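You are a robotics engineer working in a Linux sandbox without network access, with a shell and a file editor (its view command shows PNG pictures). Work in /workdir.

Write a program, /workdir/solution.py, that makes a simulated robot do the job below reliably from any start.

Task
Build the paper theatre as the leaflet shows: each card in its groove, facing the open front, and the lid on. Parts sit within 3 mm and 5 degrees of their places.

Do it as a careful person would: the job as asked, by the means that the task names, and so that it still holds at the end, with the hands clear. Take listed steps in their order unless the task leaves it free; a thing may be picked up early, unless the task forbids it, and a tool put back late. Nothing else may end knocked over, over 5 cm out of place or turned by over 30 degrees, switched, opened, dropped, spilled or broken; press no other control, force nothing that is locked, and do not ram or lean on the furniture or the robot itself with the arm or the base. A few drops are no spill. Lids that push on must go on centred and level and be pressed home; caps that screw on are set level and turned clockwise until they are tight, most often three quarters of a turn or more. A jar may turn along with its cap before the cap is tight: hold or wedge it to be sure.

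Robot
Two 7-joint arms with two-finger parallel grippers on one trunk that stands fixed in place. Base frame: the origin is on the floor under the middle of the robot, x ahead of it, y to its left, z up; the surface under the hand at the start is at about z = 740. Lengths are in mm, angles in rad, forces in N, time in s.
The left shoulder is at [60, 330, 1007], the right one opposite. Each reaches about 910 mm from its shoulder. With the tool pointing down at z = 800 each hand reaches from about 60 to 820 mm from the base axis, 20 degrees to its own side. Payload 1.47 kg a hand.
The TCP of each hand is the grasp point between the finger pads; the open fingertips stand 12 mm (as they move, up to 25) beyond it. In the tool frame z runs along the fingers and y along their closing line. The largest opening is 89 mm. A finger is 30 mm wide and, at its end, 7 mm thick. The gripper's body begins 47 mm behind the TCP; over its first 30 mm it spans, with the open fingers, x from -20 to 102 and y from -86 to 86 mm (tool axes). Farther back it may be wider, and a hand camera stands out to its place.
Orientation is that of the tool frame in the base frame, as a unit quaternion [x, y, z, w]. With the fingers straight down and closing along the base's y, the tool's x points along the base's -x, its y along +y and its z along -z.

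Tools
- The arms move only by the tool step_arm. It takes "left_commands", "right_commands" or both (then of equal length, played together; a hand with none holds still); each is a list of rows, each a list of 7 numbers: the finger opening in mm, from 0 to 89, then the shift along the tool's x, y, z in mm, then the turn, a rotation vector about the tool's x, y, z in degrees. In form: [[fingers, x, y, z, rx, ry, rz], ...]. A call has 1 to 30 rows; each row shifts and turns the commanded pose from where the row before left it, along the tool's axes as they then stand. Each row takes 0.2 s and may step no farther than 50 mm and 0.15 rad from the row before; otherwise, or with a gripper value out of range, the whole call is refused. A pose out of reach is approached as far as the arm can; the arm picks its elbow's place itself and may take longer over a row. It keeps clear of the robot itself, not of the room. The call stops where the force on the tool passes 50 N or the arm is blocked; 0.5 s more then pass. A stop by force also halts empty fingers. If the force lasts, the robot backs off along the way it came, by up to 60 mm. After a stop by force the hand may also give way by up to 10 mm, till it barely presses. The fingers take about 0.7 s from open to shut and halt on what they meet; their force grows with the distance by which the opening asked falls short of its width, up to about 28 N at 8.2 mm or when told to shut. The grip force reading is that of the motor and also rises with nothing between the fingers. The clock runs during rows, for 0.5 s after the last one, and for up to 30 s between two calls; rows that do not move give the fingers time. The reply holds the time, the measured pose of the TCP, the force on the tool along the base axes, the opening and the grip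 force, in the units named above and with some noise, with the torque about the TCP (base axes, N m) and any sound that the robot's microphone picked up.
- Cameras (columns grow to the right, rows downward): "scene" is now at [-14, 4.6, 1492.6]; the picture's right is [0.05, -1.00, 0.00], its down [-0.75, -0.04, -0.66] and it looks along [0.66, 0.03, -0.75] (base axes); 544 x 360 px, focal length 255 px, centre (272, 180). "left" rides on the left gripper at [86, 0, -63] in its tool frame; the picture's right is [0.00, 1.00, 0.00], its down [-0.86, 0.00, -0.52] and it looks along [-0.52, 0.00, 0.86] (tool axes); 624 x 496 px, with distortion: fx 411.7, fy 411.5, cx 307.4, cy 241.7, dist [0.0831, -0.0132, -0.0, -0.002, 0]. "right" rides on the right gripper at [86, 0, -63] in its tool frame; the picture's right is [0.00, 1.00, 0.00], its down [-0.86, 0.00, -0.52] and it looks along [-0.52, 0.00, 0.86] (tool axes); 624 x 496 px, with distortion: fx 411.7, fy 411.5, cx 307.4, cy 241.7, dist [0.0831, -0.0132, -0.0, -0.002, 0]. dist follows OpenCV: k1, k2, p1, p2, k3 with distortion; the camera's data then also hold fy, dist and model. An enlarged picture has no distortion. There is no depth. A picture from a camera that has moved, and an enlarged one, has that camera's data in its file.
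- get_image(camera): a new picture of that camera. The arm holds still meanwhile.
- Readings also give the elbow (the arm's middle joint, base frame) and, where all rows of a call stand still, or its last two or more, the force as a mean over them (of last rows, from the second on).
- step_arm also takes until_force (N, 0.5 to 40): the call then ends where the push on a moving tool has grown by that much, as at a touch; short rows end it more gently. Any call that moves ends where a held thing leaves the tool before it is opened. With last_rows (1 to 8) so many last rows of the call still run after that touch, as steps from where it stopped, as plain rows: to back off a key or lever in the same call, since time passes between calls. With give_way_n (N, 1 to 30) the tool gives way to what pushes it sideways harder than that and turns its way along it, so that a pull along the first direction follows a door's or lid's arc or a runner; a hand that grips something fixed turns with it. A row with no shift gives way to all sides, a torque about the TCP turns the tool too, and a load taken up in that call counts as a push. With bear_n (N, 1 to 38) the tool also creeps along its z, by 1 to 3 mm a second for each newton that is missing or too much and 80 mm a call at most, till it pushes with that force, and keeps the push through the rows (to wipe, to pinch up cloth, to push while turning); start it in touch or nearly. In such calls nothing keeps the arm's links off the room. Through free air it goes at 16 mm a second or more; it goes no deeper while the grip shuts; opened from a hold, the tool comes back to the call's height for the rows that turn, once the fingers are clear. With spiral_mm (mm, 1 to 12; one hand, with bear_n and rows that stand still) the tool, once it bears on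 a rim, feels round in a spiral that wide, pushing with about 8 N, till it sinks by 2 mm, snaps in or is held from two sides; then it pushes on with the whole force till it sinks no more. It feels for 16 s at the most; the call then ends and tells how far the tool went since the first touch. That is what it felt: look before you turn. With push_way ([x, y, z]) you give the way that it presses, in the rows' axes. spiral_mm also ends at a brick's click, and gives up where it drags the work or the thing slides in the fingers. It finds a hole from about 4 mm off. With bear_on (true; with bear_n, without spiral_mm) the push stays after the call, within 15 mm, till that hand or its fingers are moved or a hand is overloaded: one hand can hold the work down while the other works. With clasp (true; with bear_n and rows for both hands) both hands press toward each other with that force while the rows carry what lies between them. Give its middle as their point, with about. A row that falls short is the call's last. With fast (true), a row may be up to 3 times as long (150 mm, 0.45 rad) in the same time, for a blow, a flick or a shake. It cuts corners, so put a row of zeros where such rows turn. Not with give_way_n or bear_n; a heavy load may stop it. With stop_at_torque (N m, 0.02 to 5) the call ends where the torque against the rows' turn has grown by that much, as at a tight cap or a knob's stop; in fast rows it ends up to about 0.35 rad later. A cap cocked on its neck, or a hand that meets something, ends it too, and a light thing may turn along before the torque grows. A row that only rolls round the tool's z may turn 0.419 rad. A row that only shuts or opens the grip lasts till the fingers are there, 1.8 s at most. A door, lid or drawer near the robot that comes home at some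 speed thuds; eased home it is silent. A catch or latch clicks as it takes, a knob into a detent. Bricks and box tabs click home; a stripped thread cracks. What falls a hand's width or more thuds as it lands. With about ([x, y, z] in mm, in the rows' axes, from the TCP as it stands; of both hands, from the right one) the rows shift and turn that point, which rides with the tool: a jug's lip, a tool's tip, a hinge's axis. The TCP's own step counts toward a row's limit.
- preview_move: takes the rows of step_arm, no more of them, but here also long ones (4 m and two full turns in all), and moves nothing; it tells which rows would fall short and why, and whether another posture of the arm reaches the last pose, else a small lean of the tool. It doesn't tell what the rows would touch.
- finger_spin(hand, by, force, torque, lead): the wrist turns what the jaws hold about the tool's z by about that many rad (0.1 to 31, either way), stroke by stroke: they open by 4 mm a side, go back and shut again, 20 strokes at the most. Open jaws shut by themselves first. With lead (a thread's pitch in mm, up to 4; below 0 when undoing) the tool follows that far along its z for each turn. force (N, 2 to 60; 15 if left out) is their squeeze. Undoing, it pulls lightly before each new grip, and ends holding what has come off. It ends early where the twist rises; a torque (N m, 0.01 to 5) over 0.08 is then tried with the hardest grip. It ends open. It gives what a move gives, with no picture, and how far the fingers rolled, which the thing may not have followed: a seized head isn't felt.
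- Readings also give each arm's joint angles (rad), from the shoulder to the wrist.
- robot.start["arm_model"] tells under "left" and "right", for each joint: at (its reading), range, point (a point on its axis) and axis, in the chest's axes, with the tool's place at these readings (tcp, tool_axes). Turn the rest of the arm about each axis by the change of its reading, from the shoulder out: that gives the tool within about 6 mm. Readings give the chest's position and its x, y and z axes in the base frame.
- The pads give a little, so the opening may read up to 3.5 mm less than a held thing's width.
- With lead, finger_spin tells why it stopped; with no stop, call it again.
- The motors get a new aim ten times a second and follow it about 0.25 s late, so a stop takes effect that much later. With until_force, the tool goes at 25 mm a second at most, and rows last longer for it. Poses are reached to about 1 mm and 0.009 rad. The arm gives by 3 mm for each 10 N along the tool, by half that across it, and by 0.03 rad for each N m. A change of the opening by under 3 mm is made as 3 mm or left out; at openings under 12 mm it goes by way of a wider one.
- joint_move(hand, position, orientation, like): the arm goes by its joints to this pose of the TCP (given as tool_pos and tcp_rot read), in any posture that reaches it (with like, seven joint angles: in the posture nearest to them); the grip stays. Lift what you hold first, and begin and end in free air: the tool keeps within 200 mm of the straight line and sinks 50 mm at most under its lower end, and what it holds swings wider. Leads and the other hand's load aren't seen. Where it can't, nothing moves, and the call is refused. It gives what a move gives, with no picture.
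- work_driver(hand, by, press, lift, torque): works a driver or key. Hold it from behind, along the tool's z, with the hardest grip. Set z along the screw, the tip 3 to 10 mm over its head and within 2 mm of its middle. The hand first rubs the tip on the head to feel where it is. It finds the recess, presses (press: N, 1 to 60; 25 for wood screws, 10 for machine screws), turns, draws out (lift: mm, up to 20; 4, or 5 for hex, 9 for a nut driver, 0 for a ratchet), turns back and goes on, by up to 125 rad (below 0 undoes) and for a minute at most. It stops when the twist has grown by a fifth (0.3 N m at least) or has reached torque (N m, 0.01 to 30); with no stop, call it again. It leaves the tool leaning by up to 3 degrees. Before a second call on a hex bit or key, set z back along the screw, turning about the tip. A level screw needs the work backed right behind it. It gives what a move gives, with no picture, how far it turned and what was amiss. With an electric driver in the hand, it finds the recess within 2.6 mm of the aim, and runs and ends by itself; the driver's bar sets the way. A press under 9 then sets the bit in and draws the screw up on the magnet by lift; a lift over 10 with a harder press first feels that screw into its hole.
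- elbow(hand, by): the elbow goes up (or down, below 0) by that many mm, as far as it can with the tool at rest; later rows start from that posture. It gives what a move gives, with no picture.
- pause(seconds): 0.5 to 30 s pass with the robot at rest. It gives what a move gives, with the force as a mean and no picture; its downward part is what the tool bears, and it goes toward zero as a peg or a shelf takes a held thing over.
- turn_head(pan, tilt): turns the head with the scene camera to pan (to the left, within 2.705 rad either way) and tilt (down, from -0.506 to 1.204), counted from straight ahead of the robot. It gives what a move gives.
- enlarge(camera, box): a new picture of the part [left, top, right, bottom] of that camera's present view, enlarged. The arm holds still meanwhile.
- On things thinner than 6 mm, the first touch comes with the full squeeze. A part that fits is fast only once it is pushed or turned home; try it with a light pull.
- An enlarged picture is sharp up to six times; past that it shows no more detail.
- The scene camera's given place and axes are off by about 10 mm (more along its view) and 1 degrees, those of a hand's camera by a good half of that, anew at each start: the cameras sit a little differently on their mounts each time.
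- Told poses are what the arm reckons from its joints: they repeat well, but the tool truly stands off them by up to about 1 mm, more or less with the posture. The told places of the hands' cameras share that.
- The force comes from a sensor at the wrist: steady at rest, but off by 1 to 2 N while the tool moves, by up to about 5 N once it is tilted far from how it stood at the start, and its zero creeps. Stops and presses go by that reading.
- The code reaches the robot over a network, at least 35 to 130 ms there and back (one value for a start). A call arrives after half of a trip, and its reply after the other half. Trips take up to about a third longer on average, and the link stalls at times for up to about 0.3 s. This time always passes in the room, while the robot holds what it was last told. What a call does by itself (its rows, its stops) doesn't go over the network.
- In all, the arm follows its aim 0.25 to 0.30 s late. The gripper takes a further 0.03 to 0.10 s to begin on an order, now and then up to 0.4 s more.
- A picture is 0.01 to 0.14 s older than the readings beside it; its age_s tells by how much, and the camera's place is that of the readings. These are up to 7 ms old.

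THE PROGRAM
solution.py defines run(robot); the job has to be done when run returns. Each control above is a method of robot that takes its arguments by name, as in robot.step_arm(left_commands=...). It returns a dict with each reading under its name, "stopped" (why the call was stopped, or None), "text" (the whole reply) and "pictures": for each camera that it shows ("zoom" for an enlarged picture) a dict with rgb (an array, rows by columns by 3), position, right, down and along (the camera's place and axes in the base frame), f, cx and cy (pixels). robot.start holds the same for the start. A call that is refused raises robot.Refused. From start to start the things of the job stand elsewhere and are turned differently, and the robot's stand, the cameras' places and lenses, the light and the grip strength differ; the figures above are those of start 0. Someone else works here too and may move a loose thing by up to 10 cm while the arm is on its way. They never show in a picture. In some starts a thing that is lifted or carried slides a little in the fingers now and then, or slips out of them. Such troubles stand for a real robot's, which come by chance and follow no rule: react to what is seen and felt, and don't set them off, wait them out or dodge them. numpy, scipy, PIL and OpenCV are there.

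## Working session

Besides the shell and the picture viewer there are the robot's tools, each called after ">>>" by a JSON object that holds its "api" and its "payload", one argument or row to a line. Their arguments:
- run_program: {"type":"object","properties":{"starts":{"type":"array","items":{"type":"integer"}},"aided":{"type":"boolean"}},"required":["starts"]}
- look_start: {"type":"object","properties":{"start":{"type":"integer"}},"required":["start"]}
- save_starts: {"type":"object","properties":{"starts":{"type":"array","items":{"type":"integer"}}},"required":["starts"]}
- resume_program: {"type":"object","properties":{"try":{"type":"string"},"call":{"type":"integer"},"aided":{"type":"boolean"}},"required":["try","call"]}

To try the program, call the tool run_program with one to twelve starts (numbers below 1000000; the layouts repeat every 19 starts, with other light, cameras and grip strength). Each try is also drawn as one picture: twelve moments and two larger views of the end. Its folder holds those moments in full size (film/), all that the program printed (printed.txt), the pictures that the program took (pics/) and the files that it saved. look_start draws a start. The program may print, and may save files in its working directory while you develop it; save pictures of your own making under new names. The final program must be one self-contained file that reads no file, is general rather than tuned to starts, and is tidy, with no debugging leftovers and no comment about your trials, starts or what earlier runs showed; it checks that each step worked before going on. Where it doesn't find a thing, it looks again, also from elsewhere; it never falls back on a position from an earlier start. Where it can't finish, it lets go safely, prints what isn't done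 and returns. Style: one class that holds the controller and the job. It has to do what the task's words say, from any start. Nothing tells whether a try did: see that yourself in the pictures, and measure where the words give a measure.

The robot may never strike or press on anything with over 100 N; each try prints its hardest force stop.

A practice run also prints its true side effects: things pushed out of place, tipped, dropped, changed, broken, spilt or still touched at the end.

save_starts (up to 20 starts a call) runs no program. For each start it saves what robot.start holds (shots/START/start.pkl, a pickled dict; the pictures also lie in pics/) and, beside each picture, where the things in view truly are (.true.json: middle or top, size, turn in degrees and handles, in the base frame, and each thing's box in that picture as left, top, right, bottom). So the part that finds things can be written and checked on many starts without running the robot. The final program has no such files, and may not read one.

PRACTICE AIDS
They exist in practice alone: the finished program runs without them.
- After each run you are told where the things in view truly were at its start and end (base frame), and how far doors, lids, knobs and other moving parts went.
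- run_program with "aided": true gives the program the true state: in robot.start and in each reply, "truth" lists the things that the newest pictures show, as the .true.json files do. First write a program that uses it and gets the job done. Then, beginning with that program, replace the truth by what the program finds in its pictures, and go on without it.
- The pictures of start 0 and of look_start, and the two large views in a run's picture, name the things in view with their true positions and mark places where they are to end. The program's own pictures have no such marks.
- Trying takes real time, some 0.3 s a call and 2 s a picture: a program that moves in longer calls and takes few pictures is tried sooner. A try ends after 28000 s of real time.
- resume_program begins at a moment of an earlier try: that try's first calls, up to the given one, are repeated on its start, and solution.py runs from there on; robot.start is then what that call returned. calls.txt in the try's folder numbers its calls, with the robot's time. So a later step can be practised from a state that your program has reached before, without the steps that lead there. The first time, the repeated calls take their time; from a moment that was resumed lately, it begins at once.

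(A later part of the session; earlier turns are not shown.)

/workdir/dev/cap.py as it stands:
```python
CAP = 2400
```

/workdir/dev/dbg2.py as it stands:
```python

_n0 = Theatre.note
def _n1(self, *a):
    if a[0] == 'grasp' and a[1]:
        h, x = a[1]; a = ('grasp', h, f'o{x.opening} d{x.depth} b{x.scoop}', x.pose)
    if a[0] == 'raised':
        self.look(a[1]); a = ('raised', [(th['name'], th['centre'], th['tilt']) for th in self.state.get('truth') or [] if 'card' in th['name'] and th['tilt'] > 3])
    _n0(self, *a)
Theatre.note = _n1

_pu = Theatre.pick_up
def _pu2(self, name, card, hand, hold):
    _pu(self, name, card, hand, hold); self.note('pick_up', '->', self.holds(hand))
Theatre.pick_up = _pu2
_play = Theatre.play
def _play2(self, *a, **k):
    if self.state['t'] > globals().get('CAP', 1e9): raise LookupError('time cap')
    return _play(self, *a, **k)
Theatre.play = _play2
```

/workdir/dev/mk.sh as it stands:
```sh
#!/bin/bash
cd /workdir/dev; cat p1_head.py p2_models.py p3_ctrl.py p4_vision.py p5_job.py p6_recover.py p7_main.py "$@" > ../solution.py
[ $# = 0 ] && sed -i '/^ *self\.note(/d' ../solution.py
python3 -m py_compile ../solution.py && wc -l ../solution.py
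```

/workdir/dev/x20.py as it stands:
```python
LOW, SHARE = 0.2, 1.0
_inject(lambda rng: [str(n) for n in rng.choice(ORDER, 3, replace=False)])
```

>>> {"api": "run_program", "payload": {
  "starts": [700,701,702,703,704,705,706,707,708,709,710,711]
}}

```text
start 700: the program ran to its end; ended at 390 s after 199 calls; force stops 0; side effects: none; picture: runs/094_start700/film.png
truly, at the start (base frame, mm): theatre case middle [649.0, 115.0, 791.0], turned 148.0 degrees; sky card middle [719.0, -261.0, 791.0], turned -92.0 degrees; mountain card middle [566.0, 311.0, 791.0], turned -91.0 degrees; pine card middle [648.0, 450.0, 791.0], turned -91.0 degrees; cottage card middle [624.0, -263.0, 791.0], turned -92.0 degrees; orchard card middle [493.0, 452.0, 791.0], turned -91.0 degrees; fence card middle [673.0, -124.0, 791.0], turned -92.0 degrees; arch card middle [724.0, 309.0, 791.0], turned -91.0 degrees; theatre lid middle [529.0, -130.0, 763.0], turned -92.0 degrees; paper theatre parts board middle [607.0, -187.0, 749.0], turned -92.0 degrees; paper theatre parts board middle [608.0, 380.0, 749.0], turned -91.0 degrees
truly, at the end (base frame, mm): theatre case middle [449.0, 51.0, 791.0], turned -90.0 degrees; sky card middle [491.0, 51.0, 797.0], turned -90.0 degrees; mountain card middle [476.0, 52.0, 797.0], turned -90.0 degrees; pine card middle [461.0, 52.0, 797.0], turned -90.0 degrees; cottage card middle [446.0, 52.0, 797.0], turned -90.0 degrees; orchard card middle [431.0, 51.0, 797.0], turned -90.0 degrees; fence card middle [416.0, 52.0, 797.0], turned -90.0 degrees; arch card middle [402.0, 51.0, 797.0], turned -90.0 degrees; theatre lid middle [450.0, 52.0, 852.0], turned -90.0 degrees; paper theatre parts board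 middle [608.0, 380.0, 749.0], turned -91.0 degrees; paper theatre parts board middle [606.0, -187.0, 749.0], turned -92.0 degrees
The theatre is built.

start 701: the program ran to its end; ended at 397 s after 199 calls; force stops 0; side effects: none; picture: runs/094_start701/film.png
truly, at the start (base frame, mm): theatre case middle [626.0, 99.0, 791.0], turned 125.0 degrees; sky card middle [708.0, -260.0, 791.0], turned -92.0 degrees; mountain card middle [564.0, 303.0, 791.0], turned -88.0 degrees; pine card middle [640.0, 445.0, 791.0], turned -88.0 degrees; cottage card middle [613.0, -262.0, 791.0], turned -92.0 degrees; orchard card middle [485.0, 441.0, 791.0], turned -88.0 degrees; fence card middle [662.0, -124.0, 791.0], turned -92.0 degrees; arch card middle [722.0, 307.0, 791.0], turned -88.0 degrees; theatre lid middle [518.0, -130.0, 763.0], turned -92.0 degrees; paper theatre parts board middle [603.0, 374.0, 749.0], turned -88.0 degrees; paper theatre parts board middle [597.0, -187.0, 749.0], turned -92.0 degrees
truly, at the end (base frame, mm): theatre case middle [451.0, 61.0, 791.0], turned -90.0 degrees; sky card middle [493.0, 61.0, 797.0], turned -90.0 degrees; mountain card middle [478.0, 61.0, 797.0], turned -90.0 degrees; pine card middle [463.0, 60.0, 797.0], turned -90.0 degrees; cottage card middle [447.0, 61.0, 797.0], turned -90.0 degrees; orchard card middle [433.0, 61.0, 797.0], turned -90.0 degrees; fence card middle [418.0, 61.0, 797.0], turned -90.0 degrees; arch card middle [403.0, 61.0, 797.0], turned -90.0 degrees; theatre lid middle [451.0, 61.0, 852.0], turned -90.0 degrees; paper theatre parts board middle [603.0, 374.0, 749.0], turned -88.0 degrees; paper theatre parts board middle [597.0, -187.0, 749.0],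 turned -92.0 degrees
The theatre is built.

start 702: the program ran to its end; ended at 393 s after 195 calls; force stops 0; side effects: none; picture: runs/094_start702/film.png
truly, at the start (base frame, mm): theatre case middle [621.0, 55.0, 791.0], turned 66.0 degrees; sky card middle [686.0, -332.0, 791.0], turned -104.0 degrees; mountain card middle [577.0, 270.0, 791.0], turned -90.0 degrees; pine card middle [657.0, 410.0, 791.0], turned -90.0 degrees; cottage card middle [593.0, -314.0, 791.0], turned -104.0 degrees; orchard card middle [502.0, 410.0, 791.0], turned -90.0 degrees; fence card middle [671.0, -189.0, 791.0], turned -104.0 degrees; arch card middle [735.0, 270.0, 791.0], turned -90.0 degrees; theatre lid middle [529.0, -164.0, 763.0], turned -104.0 degrees; paper theatre parts board middle [618.0, 340.0, 749.0], turned -90.0 degrees
truly, at the end (base frame, mm): theatre case middle [448.0, 27.0, 791.0], turned -89.0 degrees; sky card middle [490.0, 28.0, 797.0], turned -89.0 degrees; mountain card middle [475.0, 28.0, 797.0], turned -89.0 degrees; pine card middle [461.0, 27.0, 797.0], turned -89.0 degrees; cottage card middle [445.0, 27.0, 797.0], turned -89.0 degrees; orchard card middle [430.0, 27.0, 797.0], turned -89.0 degrees; fence card middle [415.0, 26.0, 797.0], turned -89.0 degrees; arch card middle [400.0, 25.0, 797.0], turned -89.0 degrees; theatre lid middle [449.0, 27.0, 852.0], turned -89.0 degrees; paper theatre parts board middle [618.0, 340.0, 749.0], turned -90.0 degrees; paper theatre parts board middle [593.0, -237.0, 749.0], turned -104.0 degrees
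The theatre is built.

start 703: the program ran to its end; ended at 408 s after 198 calls; force stops 0; side effects: none; picture: runs/094_start703/film.png
truly, at the start (base frame, mm): theatre case middle [691.0, 49.0, 791.0], turned -29.0 degrees; sky card middle [714.0, -336.0, 791.0], turned -97.0 degrees; mountain card middle [607.0, 250.0, 791.0], turned -97.0 degrees; pine card middle [704.0, 379.0, 791.0], turned -97.0 degrees; cottage card middle [619.0, -330.0, 791.0], turned -97.0 degrees; orchard card middle [550.0, 398.0, 791.0], turned -97.0 degrees; fence card middle [680.0, -196.0, 791.0], turned -97.0 degrees; arch card middle [764.0, 231.0, 791.0], turned -97.0 degrees; theatre lid middle [536.0, -189.0, 763.0], turned -97.0 degrees; paper theatre parts board middle [657.0, 315.0, 749.0], turned -97.0 degrees
truly, at the end (base frame, mm): theatre case middle [450.0, 29.0, 791.0], turned -90.0 degrees; sky card middle [491.0, 30.0, 797.0], turned -90.0 degrees; mountain card middle [477.0, 30.0, 797.0], turned -90.0 degrees; pine card middle [461.0, 30.0, 797.0], turned -90.0 degrees; cottage card middle [447.0, 30.0, 797.0], turned -90.0 degrees; orchard card middle [431.0, 30.0, 797.0], turned -90.0 degrees; fence card middle [417.0, 29.0, 797.0], turned -90.0 degrees; arch card middle [402.0, 30.0, 797.0], turned -90.0 degrees; theatre lid middle [450.0, 29.0, 852.0], turned -90.0 degrees; paper theatre parts board middle [657.0, 315.0, 749.0], turned -97.0 degrees; paper theatre parts board middle [609.0, -253.0, 749.0], turned -97.0 degrees
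The theatre is built.

start 704: the program ran to its end; ended at 406 s after 216 calls; force stops 0; side effects: none; picture: runs/094_start704/film.png
truly, at the start (base frame, mm): theatre case middle [598.0, 101.0, 791.0], turned -139.0 degrees; sky card middle [670.0, -292.0, 791.0], turned -90.0 degrees; mountain card middle [576.0, 284.0, 791.0], turned -84.0 degrees; pine card middle [642.0, 431.0, 791.0], turned -84.0 degrees; cottage card middle [575.0, -296.0, 791.0], turned -90.0 degrees; orchard card middle [488.0, 416.0, 791.0], turned -84.0 degrees; fence card middle [621.0, -157.0, 791.0], turned -90.0 degrees; arch card middle [734.0, 299.0, 791.0], turned -84.0 degrees; theatre lid middle [477.0, -166.0, 763.0], turned -90.0 degrees; paper theatre parts board middle [611.0, 358.0, 749.0], turned -84.0 degrees; paper theatre parts board middle [557.0, -221.0, 749.0], turned -90.0 degrees
truly, at the end (base frame, mm): theatre case middle [449.0, 34.0, 791.0], turned -90.0 degrees; sky card middle [491.0, 35.0, 797.0], turned -90.0 degrees; mountain card middle [475.0, 35.0, 797.0], turned -90.0 degrees; pine card middle [461.0, 34.0, 797.0], turned -90.0 degrees; cottage card middle [446.0, 34.0, 797.0], turned -90.0 degrees; orchard card middle [431.0, 34.0, 797.0], turned -90.0 degrees; fence card middle [416.0, 34.0, 797.0], turned -90.0 degrees; arch card middle [401.0, 35.0, 797.0], turned -90.0 degrees; theatre lid middle [448.0, 35.0, 852.0], turned -90.0 degrees; paper theatre parts board middle [611.0, 358.0, 749.0], turned -84.0 degrees; paper theatre parts board middle [557.0, -221.0, 749.0], turned -91.0 degrees
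The theatre is built.

start 705: the program ran to its end; ended at 409 s after 199 calls; force stops 0; side effects: none; picture: runs/094_start705/film.png
truly, at the start (base frame, mm): theatre case middle [648.0, 136.0, 791.0], turned -84.0 degrees; sky card middle [747.0, -169.0, 791.0], turned -81.0 degrees; mountain card middle [609.0, 393.0, 791.0], turned -83.0 degrees; pine card middle [672.0, 542.0, 791.0], turned -83.0 degrees; cottage card middle [654.0, -188.0, 791.0], turned -81.0 degrees; orchard card middle [518.0, 524.0, 791.0], turned -83.0 degrees; fence card middle [678.0, -43.0, 791.0], turned -81.0 degrees; arch card middle [766.0, 412.0, 791.0], turned -83.0 degrees; theatre lid middle [550.0, -82.0, 763.0], turned -173.0 degrees; paper theatre parts board middle [624.0, -117.0, 749.0], turned -81.0 degrees
truly, at the end (base frame, mm): theatre case middle [400.0, 78.0, 791.0], turned -90.0 degrees; sky card middle [442.0, 78.0, 797.0], turned -90.0 degrees; mountain card middle [427.0, 79.0, 797.0], turned -90.0 degrees; pine card middle [411.0, 79.0, 797.0], turned -90.0 degrees; cottage card middle [396.0, 78.0, 797.0], turned -90.0 degrees; orchard card middle [382.0, 78.0, 797.0], turned -90.0 degrees; fence card middle [367.0, 79.0, 797.0], turned -90.0 degrees; arch card middle [351.0, 78.0, 797.0], turned -90.0 degrees; theatre lid middle [400.0, 79.0, 852.0], turned -90.0 degrees; paper theatre parts board middle [642.0, 468.0, 749.0], turned -83.0 degrees
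The theatre is built.

start 706: the program ran to its end; ended at 424 s after 215 calls; force stops 0; side effects: none; picture: runs/094_start706/film.png
truly, at the start (base frame, mm): theatre case middle [615.0, 77.0, 791.0], turned -67.0 degrees; sky card middle [676.0, -263.0, 791.0], turned -92.0 degrees; mountain card middle [580.0, 294.0, 791.0], turned -88.0 degrees; pine card middle [654.0, 437.0, 791.0], turned -88.0 degrees; cottage card middle [581.0, -264.0, 791.0], turned -92.0 degrees; orchard card middle [499.0, 431.0, 791.0], turned -88.0 degrees; fence card middle [631.0, -126.0, 791.0], turned -92.0 degrees; arch card middle [738.0, 300.0, 791.0], turned -88.0 degrees; theatre lid middle [487.0, -130.0, 763.0], turned -92.0 degrees; paper theatre parts board middle [565.0, -188.0, 749.0], turned -92.0 degrees
truly, at the end (base frame, mm): theatre case middle [449.0, 59.0, 791.0], turned -89.0 degrees; sky card middle [491.0, 59.0, 797.0], turned -89.0 degrees; mountain card middle [476.0, 59.0, 797.0], turned -89.0 degrees; pine card middle [461.0, 59.0, 797.0], turned -89.0 degrees; cottage card middle [446.0, 59.0, 797.0], turned -89.0 degrees; orchard card middle [431.0, 59.0, 797.0], turned -89.0 degrees; fence card middle [416.0, 58.0, 797.0], turned -89.0 degrees; arch card middle [401.0, 58.0, 797.0], turned -89.0 degrees; theatre lid middle [450.0, 59.0, 852.0], turned -89.0 degrees; paper theatre parts board middle [618.0, 365.0, 749.0], turned -88.0 degrees; paper theatre parts board middle [565.0, -188.0, 749.0], turned -92.0 degrees
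The theatre is built.

start 707: the program ran to its end; ended at 397 s after 200 calls; force stops 0; side effects: none; picture: runs/094_start707/film.png
truly, at the start (base frame, mm): theatre case middle [640.0, 72.0, 791.0], turned 116.0 degrees; sky card middle [693.0, -284.0, 791.0], turned -97.0 degrees; mountain card middle [571.0, 312.0, 791.0], turned -92.0 degrees; pine card middle [657.0, 449.0, 791.0], turned -92.0 degrees; cottage card middle [598.0, -277.0, 791.0], turned -97.0 degrees; orchard card middle [503.0, 455.0, 791.0], turned -92.0 degrees; fence card middle [660.0, -144.0, 791.0], turned -97.0 degrees; arch card middle [729.0, 305.0, 791.0], turned -92.0 degrees; theatre lid middle [516.0, -136.0, 763.0], turned -97.0 degrees; paper theatre parts board middle [589.0, -201.0, 749.0], turned -97.0 degrees
truly, at the end (base frame, mm): theatre case middle [439.0, 51.0, 791.0], turned -90.0 degrees; sky card middle [481.0, 51.0, 797.0], turned -90.0 degrees; mountain card middle [466.0, 51.0, 797.0], turned -90.0 degrees; pine card middle [451.0, 51.0, 797.0], turned -90.0 degrees; cottage card middle [436.0, 50.0, 797.0], turned -90.0 degrees; orchard card middle [421.0, 50.0, 797.0], turned -90.0 degrees; fence card middle [406.0, 51.0, 797.0], turned -90.0 degrees; arch card middle [391.0, 51.0, 797.0], turned -90.0 degrees; theatre lid middle [440.0, 51.0, 852.0], turned -90.0 degrees; paper theatre parts board middle [616.0, 380.0, 749.0], turned -92.0 degrees; paper theatre parts board middle [589.0, -201.0, 749.0], turned -97.0 degrees
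The theatre is built.

start 708: the program ran to its end; ended at 420 s after 200 calls; force stops 0; side effects: none; picture: runs/094_start708/film.png
truly, at the start (base frame, mm): theatre case middle [712.0, 101.0, 791.0], turned 119.0 degrees; sky card middle [825.0, -277.0, 791.0], turned -83.0 degrees; mountain card middle [660.0, 320.0, 791.0], turned -93.0 degrees; pine card middle [747.0, 455.0, 791.0], turned -93.0 degrees; cottage card middle [732.0, -294.0, 791.0], turned -83.0 degrees; orchard card middle [592.0, 464.0, 791.0], turned -93.0 degrees; fence card middle [758.0, -149.0, 791.0], turned -83.0 degrees; arch card middle [818.0, 311.0, 791.0], turned -93.0 degrees; theatre lid middle [617.0, -178.0, 763.0], turned -83.0 degrees
truly, at the end (base frame, mm): theatre case middle [450.0, 30.0, 791.0], turned -90.0 degrees; sky card middle [492.0, 30.0, 797.0], turned -90.0 degrees; mountain card middle [477.0, 30.0, 797.0], turned -90.0 degrees; pine card middle [461.0, 30.0, 797.0], turned -90.0 degrees; cottage card middle [446.0, 30.0, 797.0], turned -90.0 degrees; orchard card middle [432.0, 30.0, 797.0], turned -90.0 degrees; fence card middle [416.0, 30.0, 797.0], turned -90.0 degrees; arch card middle [401.0, 30.0, 797.0], turned -90.0 degrees; theatre lid middle [450.0, 30.0, 852.0], turned -90.0 degrees; paper theatre parts board middle [702.0, 387.0, 749.0], turned -93.0 degrees; paper theatre parts board middle [699.0, -223.0, 749.0], turned -82.0 degrees
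The theatre is built.

start 709: the program ran to its end; ended at 391 s after 199 calls; force stops 0; side effects: none; picture: runs/094_start709/film.png
truly, at the start (base frame, mm): theatre case middle [608.0, 122.0, 791.0], turned 88.0 degrees; sky card middle [705.0, -291.0, 791.0], turned -90.0 degrees; mountain card middle [563.0, 312.0, 791.0], turned -90.0 degrees; pine card middle [642.0, 453.0, 791.0], turned -90.0 degrees; cottage card middle [610.0, -296.0, 791.0], turned -90.0 degrees; orchard card middle [487.0, 452.0, 791.0], turned -90.0 degrees; fence card middle [656.0, -156.0, 791.0], turned -90.0 degrees; arch card middle [721.0, 313.0, 791.0], turned -90.0 degrees; theatre lid middle [512.0, -166.0, 763.0], turned -90.0 degrees; paper theatre parts board middle [592.0, -221.0, 749.0], turned -90.0 degrees; paper theatre parts board middle [604.0, 382.0, 749.0], turned -90.0 degrees
truly, at the end (base frame, mm): theatre case middle [450.0, 29.0, 791.0], turned -91.0 degrees; sky card middle [492.0, 29.0, 797.0], turned -90.0 degrees; mountain card middle [477.0, 29.0, 797.0], turned -90.0 degrees; pine card middle [462.0, 29.0, 797.0], turned -91.0 degrees; cottage card middle [447.0, 29.0, 797.0], turned -90.0 degrees; orchard card middle [432.0, 29.0, 797.0], turned -90.0 degrees; fence card middle [417.0, 29.0, 797.0], turned -91.0 degrees; arch card middle [402.0, 29.0, 797.0], turned -91.0 degrees; theatre lid middle [451.0, 29.0, 852.0], turned -91.0 degrees; paper theatre parts board middle [605.0, 382.0, 749.0], turned -89.0 degrees; paper theatre parts board middle [592.0, -221.0, 749.0], turned -90.0 degrees
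The theatre is built.

start 710: the program ran to its end; ended at 393 s after 199 calls; force stops 0; side effects: none; picture: runs/094_start710/film.png
truly, at the start (base frame, mm): theatre case middle [649.0, 111.0, 791.0], turned -41.0 degrees; sky card middle [712.0, -306.0, 791.0], turned -101.0 degrees; mountain card middle [615.0, 307.0, 791.0], turned -91.0 degrees; pine card middle [698.0, 445.0, 791.0], turned -91.0 degrees; cottage card middle [618.0, -292.0, 791.0], turned -101.0 degrees; orchard card middle [543.0, 448.0, 791.0], turned -91.0 degrees; fence card middle [690.0, -164.0, 791.0], turned -101.0 degrees; arch card middle [773.0, 304.0, 791.0], turned -91.0 degrees; theatre lid middle [547.0, -146.0, 763.0], turned -101.0 degrees; paper theatre parts board middle [614.0, -215.0, 749.0], turned -101.0 degrees; paper theatre parts board middle [658.0, 376.0, 749.0], turned -91.0 degrees
truly, at the end (base frame, mm): theatre case middle [450.0, 29.0, 791.0], turned -90.0 degrees; sky card middle [492.0, 29.0, 797.0], turned -90.0 degrees; mountain card middle [477.0, 29.0, 797.0], turned -90.0 degrees; pine card middle [462.0, 29.0, 797.0], turned -89.0 degrees; cottage card middle [447.0, 29.0, 797.0], turned -90.0 degrees; orchard card middle [431.0, 29.0, 797.0], turned -90.0 degrees; fence card middle [417.0, 29.0, 797.0], turned -90.0 degrees; arch card middle [402.0, 28.0, 797.0], turned -90.0 degrees; theatre lid middle [450.0, 29.0, 852.0], turned -90.0 degrees; paper theatre parts board middle [658.0, 376.0, 749.0], turned -91.0 degrees; paper theatre parts board middle [614.0, -215.0, 749.0], turned -101.0 degrees
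The theatre is built.

start 711: the program ran to its end; ended at 385 s after 198 calls; force stops 0; side effects: none; picture: runs/094_start711/film.png
truly, at the start (base frame, mm): theatre case middle [589.0, 114.0, 791.0], turned -29.0 degrees; sky card middle [700.0, -297.0, 791.0], turned -97.0 degrees; mountain card middle [560.0, 286.0, 791.0], turned -88.0 degrees; pine card middle [634.0, 429.0, 791.0], turned -88.0 degrees; cottage card middle [605.0, -289.0, 791.0], turned -97.0 degrees; orchard card middle [480.0, 423.0, 791.0], turned -88.0 degrees; fence card middle [668.0, -156.0, 791.0], turned -97.0 degrees; arch card middle [718.0, 292.0, 791.0], turned -88.0 degrees; theatre lid middle [524.0, -148.0, 763.0], turned -97.0 degrees; paper theatre parts board middle [596.0, -213.0, 749.0], turned -97.0 degrees; paper theatre parts board middle [599.0, 358.0, 749.0], turned -88.0 degrees
truly, at the end (base frame, mm): theatre case middle [450.0, 40.0, 791.0], turned -90.0 degrees; sky card middle [492.0, 41.0, 797.0], turned -90.0 degrees; mountain card middle [477.0, 40.0, 797.0], turned -90.0 degrees; pine card middle [462.0, 41.0, 797.0], turned -90.0 degrees; cottage card middle [447.0, 40.0, 797.0], turned -90.0 degrees; orchard card middle [432.0, 40.0, 797.0], turned -90.0 degrees; fence card middle [417.0, 40.0, 797.0], turned -90.0 degrees; arch card middle [402.0, 40.0, 797.0], turned -90.0 degrees; theatre lid middle [451.0, 41.0, 852.0], turned -90.0 degrees; paper theatre parts board middle [599.0, 358.0, 749.0], turned -88.0 degrees; paper theatre parts board middle [596.0, -213.0, 749.0], turned -97.0 degrees
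The theatre is built.
```

View /workdir/start0/pics/000_scene.png

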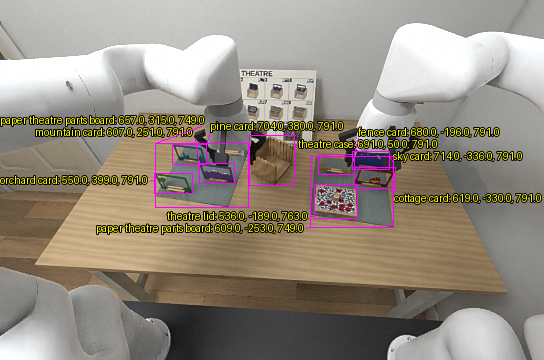

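```bash
cd /workdir/runs; for d in 094_*; do echo $d $(grep -E "drawn" $d/log.txt | awk '{printf "%s ", $6}'); done; cat ../dev/p4_vision.py
```

```text
094_start700 0.20 0.00 -0.20 0.40 0.40 0.20 0.40
094_start701 0.40 0.20 0.60 0.20 0.10 0.20 0.10
094_start702 0.10 0.00 -0.10 0.00 0.20 0.20 0.20
094_start703 0.00 0.20 -0.30 -0.10 0.00 0.30 0.00
094_start704 0.10 0.30 0.10 -0.10 0.40 0.30 0.40
094_start705 0.30 0.10 0.20 0.00 -0.20 0.10 -0.30
094_start706 0.80 0.20 0.20 -0.10 0.20 -0.30 0.30
094_start707 -0.10 0.00 0.30 -0.10 0.40 0.20 0.40
094_start708 3.00 0.60 0.30 0.40 -0.10 0.10 0.00 0.10
094_start709 0.30 0.60 0.20 0.10 0.10 0.00 0.10
094_start710 0.20 0.20 0.60 0.10 0.30 0.30 0.30
094_start711 0.40 0.00 0.20 0.50 0.30 0.40 0.10

    # --------------------------------------------------------------- cameras

    def view(self, camera, picture):
        told = frame(picture["position"])
        axes = np.column_stack([picture[axis] for axis in ("right", "down", "along")])
        told[:3, :3] = Rotation.from_matrix(axes).as_matrix()
        view = {"camera": camera, "told": told, "tones": {},
                "image": cv2.GaussianBlur(picture["rgb"].astype(np.float32), (0, 0), 0.7),
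                "focal": np.array([picture["f"], picture.get("fy", picture["f"])]),
                "centre": np.array([picture["cx"], picture["cy"]]) - 0.5,
                "dist": picture.get("dist", np.zeros(5)),
                "grippers": [(self.tool(hand), gripper_boxes(self.state[hand + "_finger_gap"]))
                             for hand in SIDE]}
        if self.gains[camera] is None:
            self.gains[camera] = white_balance(view)
        if self.gains[camera] is not None:
            view["image"] *= self.gains[camera]
        return view

    def look(self, camera):
        return self.view(camera, self.robot.get_image(camera=camera)["pictures"][camera])

    def eye(self, view):
        return view["told"] @ self.mount[view["camera"]]

    def zoom(self, point, width):
        """The scene camera's enlarged view of a field that wide around a point."""
        local = carry(inv(self.eye(self.overview)), point)
        size = np.array(self.overview["image"].shape[1::-1])
        half = size / size[0] * min(width / 2 * self.overview["focal"][0] / local[2], size[0] / 2)
        middle = np.clip(project(self.overview, local), half, size - half)
        box = [int(round(value)) for value in (*(middle - half), *(middle + half))]
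        return self.view("scene", self.robot.enlarge(camera="scene", box=box)["pictures"]["zoom"])

    def unhidden(self, view, eye, points, things):
        """Which points are not hidden by the things or by the grippers."""
        solids = [(at, self.models[thing]["boxes"]) for thing, at in things] + view["grippers"]
        return ~np.any([hidden(carry(inv(at), points), carry(inv(at), eye[:3, 3]), boxes)
                        for at, boxes in solids], 0)

    def scan(self, view, name, guess, span, step, turns, axes, screens):
        """Scores shifts along two axes and turns about the third; gives the peaks, the best first."""
        model, seen = self.models[name], inv(self.eye(view))
        blur = max(0.45 * step * view["focal"][0] / norm(carry(seen, guess[:3, 3])), 1.0)
        line_up = np.arange(-span, span + 0.01, step)
        shifts = np.stack(np.meshgrid(line_up, line_up), -1).reshape(-1, 2) @ axes[:, :2].T
        moved = (shifts @ seen[:3, :3].T).astype(np.float32)[:, None]
        probes = model.get("probes")
        maps = ([cv2.GaussianBlur(tone(view, colour), (0, 0), blur) for colour, _, _ in probes]
                if probes else edge_field(view, blur))
        results = []
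        for turn in turns:
            pose = turned(guess, axes[:, 2] * turn)
            local = seen @ pose
            if probes:
                score = sum(weight * sample(image, project(view, carry(local, points) + moved)).mean(1)
                            for image, (_, points, weight) in zip(maps, probes))
            else:
                shown = self.unhidden(view, self.eye(view), carry(pose, model["points"]), [(name, pose), *screens])
                chosen = np.flatnonzero(shown & (model["bold"] | (blur < 2.5)))[::2]
                if len(chosen) < 8:
                    continue
                points = carry(local, model["points"][chosen])
                way = project(view, points + model["along"][chosen] @ local[:3, :3].T) - project(view, points)
                angle = 2 * np.arctan2(way[:, 1], way[:, 0])
                wanted = -np.column_stack([np.cos(angle), np.sin(angle)])
                score = (sample(maps, project(view, points + moved)) * wanted).sum(2).mean(1)
            square = score.reshape(len(line_up), -1)
            peaks = np.flatnonzero(square >= cv2.dilate(square, np.ones((5, 5))))
            results += [(score[i], shifted(pose, shifts[i])) for i in peaks[np.argsort(-score[peaks])[:5]]]
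        return sorted(results, key=lambda result: -result[0])

    def locate(self, view, name, guess, span, swing, spread, lifts=(0,), axes=np.eye(3), screens=()):
        """Looks for a part within span mm and swing degrees of a guess.

        Gives how sure the find is, from 0 to 1, and the pose that fits the picture best.
        """
        step, tries = (8.0, 30 if name == "case" else 4) if span > 60 else (4.0, 3)
        turns = np.linspace(-swing, swing, 2 * int(np.ceil(swing / (7.5 if swing > 30 else 5.0))) + 1)
        found = self.scan(view, name, guess, 0, 2.0, [0], axes, screens)
        for lift in lifts:
            picked = []
            for _, pose in self.scan(view, name, shifted(guess, axes[:, 2] * lift), span, step, turns, axes, screens):
                if len(picked) < tries and all((apart(other, pose) > (15, 16)).any() for other in picked):
                    picked.append(pose)
                    found += self.scan(view, name, pose, step + 2, 2.0, range(-6, 7, 2), axes, screens)[:1]
        found = sorted(found, key=lambda result: -result[0])[:4 + len(lifts)]
        best = 0.0, guess
        for (score, pose), reaches in product(found, ((8, 5, 3, 2), (4, 3, 3, 2))):
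            if score > 0.65 * found[0][0]:
                (pose,), (share,), _ = self.fit([view], [(name, pose, spread)], reaches=reaches, screens=screens)
                sure = share * min(score / self.models[name]["full"], 1.0)
                best = max(best, (sure, pose), key=lambda result: result[0])
        return best

    def match(self, view, eye, name, pose, things, reach):
        """Pairs the part's edge samples that should be in sight with edges in the picture."""
        model, local = self.models[name], inv(eye) @ pose
        points = model["points"]
        pixels = project(view, carry(local, points))
        shown = ((pixels > reach + 4) & (pixels < np.array(view["image"].shape[1::-1]) - reach - 5)).all(1)
        shown &= self.unhidden(view, eye, carry(pose, points), things)
        if "faces" in model:
            facing = np.einsum("nfk,nk->nf", model["faces"], inv(local)[:3, 3] - points) > 0
            shown &= facing[:, 0] != facing[:, 1]
        if not shown.any():
            return None
        points, pixels = points[shown], pixels[shown]
        normals = (project(view, carry(local, points + model["along"][shown])) - pixels)[:, ::-1] * (-1, 1)
        normals /= norm(normals, axis=1, keepdims=True) + 1e-9
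        toward = project(view, carry(local, points + model["toward"][shown])) - pixels
        offset, weight = find_edges(view, model, pixels, normals, np.sign((toward * normals).sum(1)), reach)
        return points, pixels + offset[:, None] * normals, normals, weight

    def fit(self, views, parts, loose=None, reaches=(8, 5, 3, 2), screens=()):
        """Fits parts, given as (name, pose, spread), and the cameras' mounts to the views' edges.

        Gives the poses, the share of each part's edges that were found, and the mounts.
        Screens are further (name, pose) that only hide things; loose is the mounts' spread.
        """
        cameras = sorted({view["camera"] for view in views})
        origins = [pose for _, pose, _ in parts] + [self.mount[camera] for camera in cameras]
        spread = np.concatenate([spread for _, _, spread in parts]
                                + [(loose or {}).get(camera, FIXED) for camera in cameras])
        change = np.zeros(len(spread))

        def placed(values):
            return [origin @ frame(v[:3], v[3:]) for origin, v in zip(origins, values.reshape(-1, 6))]

        def eye_of(view, poses):
            return view["told"] @ poses[len(parts) + cameras.index(view["camera"])]

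        def misses(values):
            poses = placed(values)
            return np.concatenate([
                ((project(view, carry(inv(eye_of(view, poses)) @ poses[i], points)) - pixels) * normals).sum(1)
                for view, i, (points, pixels, normals, _) in pairs])

        for reach in reaches:
            poses = placed(change)
            things = [(part[0], pose) for part, pose in zip(parts, poses)] + list(screens)
            pairs = [(view, i, self.match(view, eye_of(view, poses), part[0], poses[i], things, reach))
                     for view in views for i, part in enumerate(parts)]
            pairs = [pair for pair in pairs if pair[2] is not None]
            if not pairs:
                return origins[:len(parts)], [0.0] * len(parts), self.mount
            strength = np.concatenate([pair[2][3] for pair in pairs])
            miss = misses(change)
            slopes = np.column_stack([(misses(change + nudge) - miss) / 0.01
                                      for nudge in np.eye(len(change)) * 0.01])
            step = np.zeros(len(change))
            for scale in (0.5 * reach, 0.35 * reach, 0.25 * reach, 0.25 * reach):
                weight = strength / (1 + ((miss + slopes @ step) / scale) ** 2) ** 2 / 0.5
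                step = -np.linalg.solve(slopes.T @ (slopes * weight[:, None]) + np.diag(spread ** -2.0),
                                        slopes.T @ (miss * weight) + change / spread ** 2)
            change += step
        good = (np.abs(misses(change)) < 1.2) & (strength > 0)
        owner = np.concatenate([np.full(len(pair[2][3]), pair[1]) for pair in pairs])
        shares = [good[owner == i].sum() / max((owner == i).sum(), 20) for i in range(len(parts))]
        poses = placed(change)
        return poses[:len(parts)], shares, {**self.mount, **dict(zip(cameras, poses[len(parts):]))}
```

```bash
cd /workdir/dev; echo "CAP = 3000" > cap.py; ./mk.sh debug.py dbg2.py inj.py x20.py cap.py
```

```text
1881 ../solution.py
```

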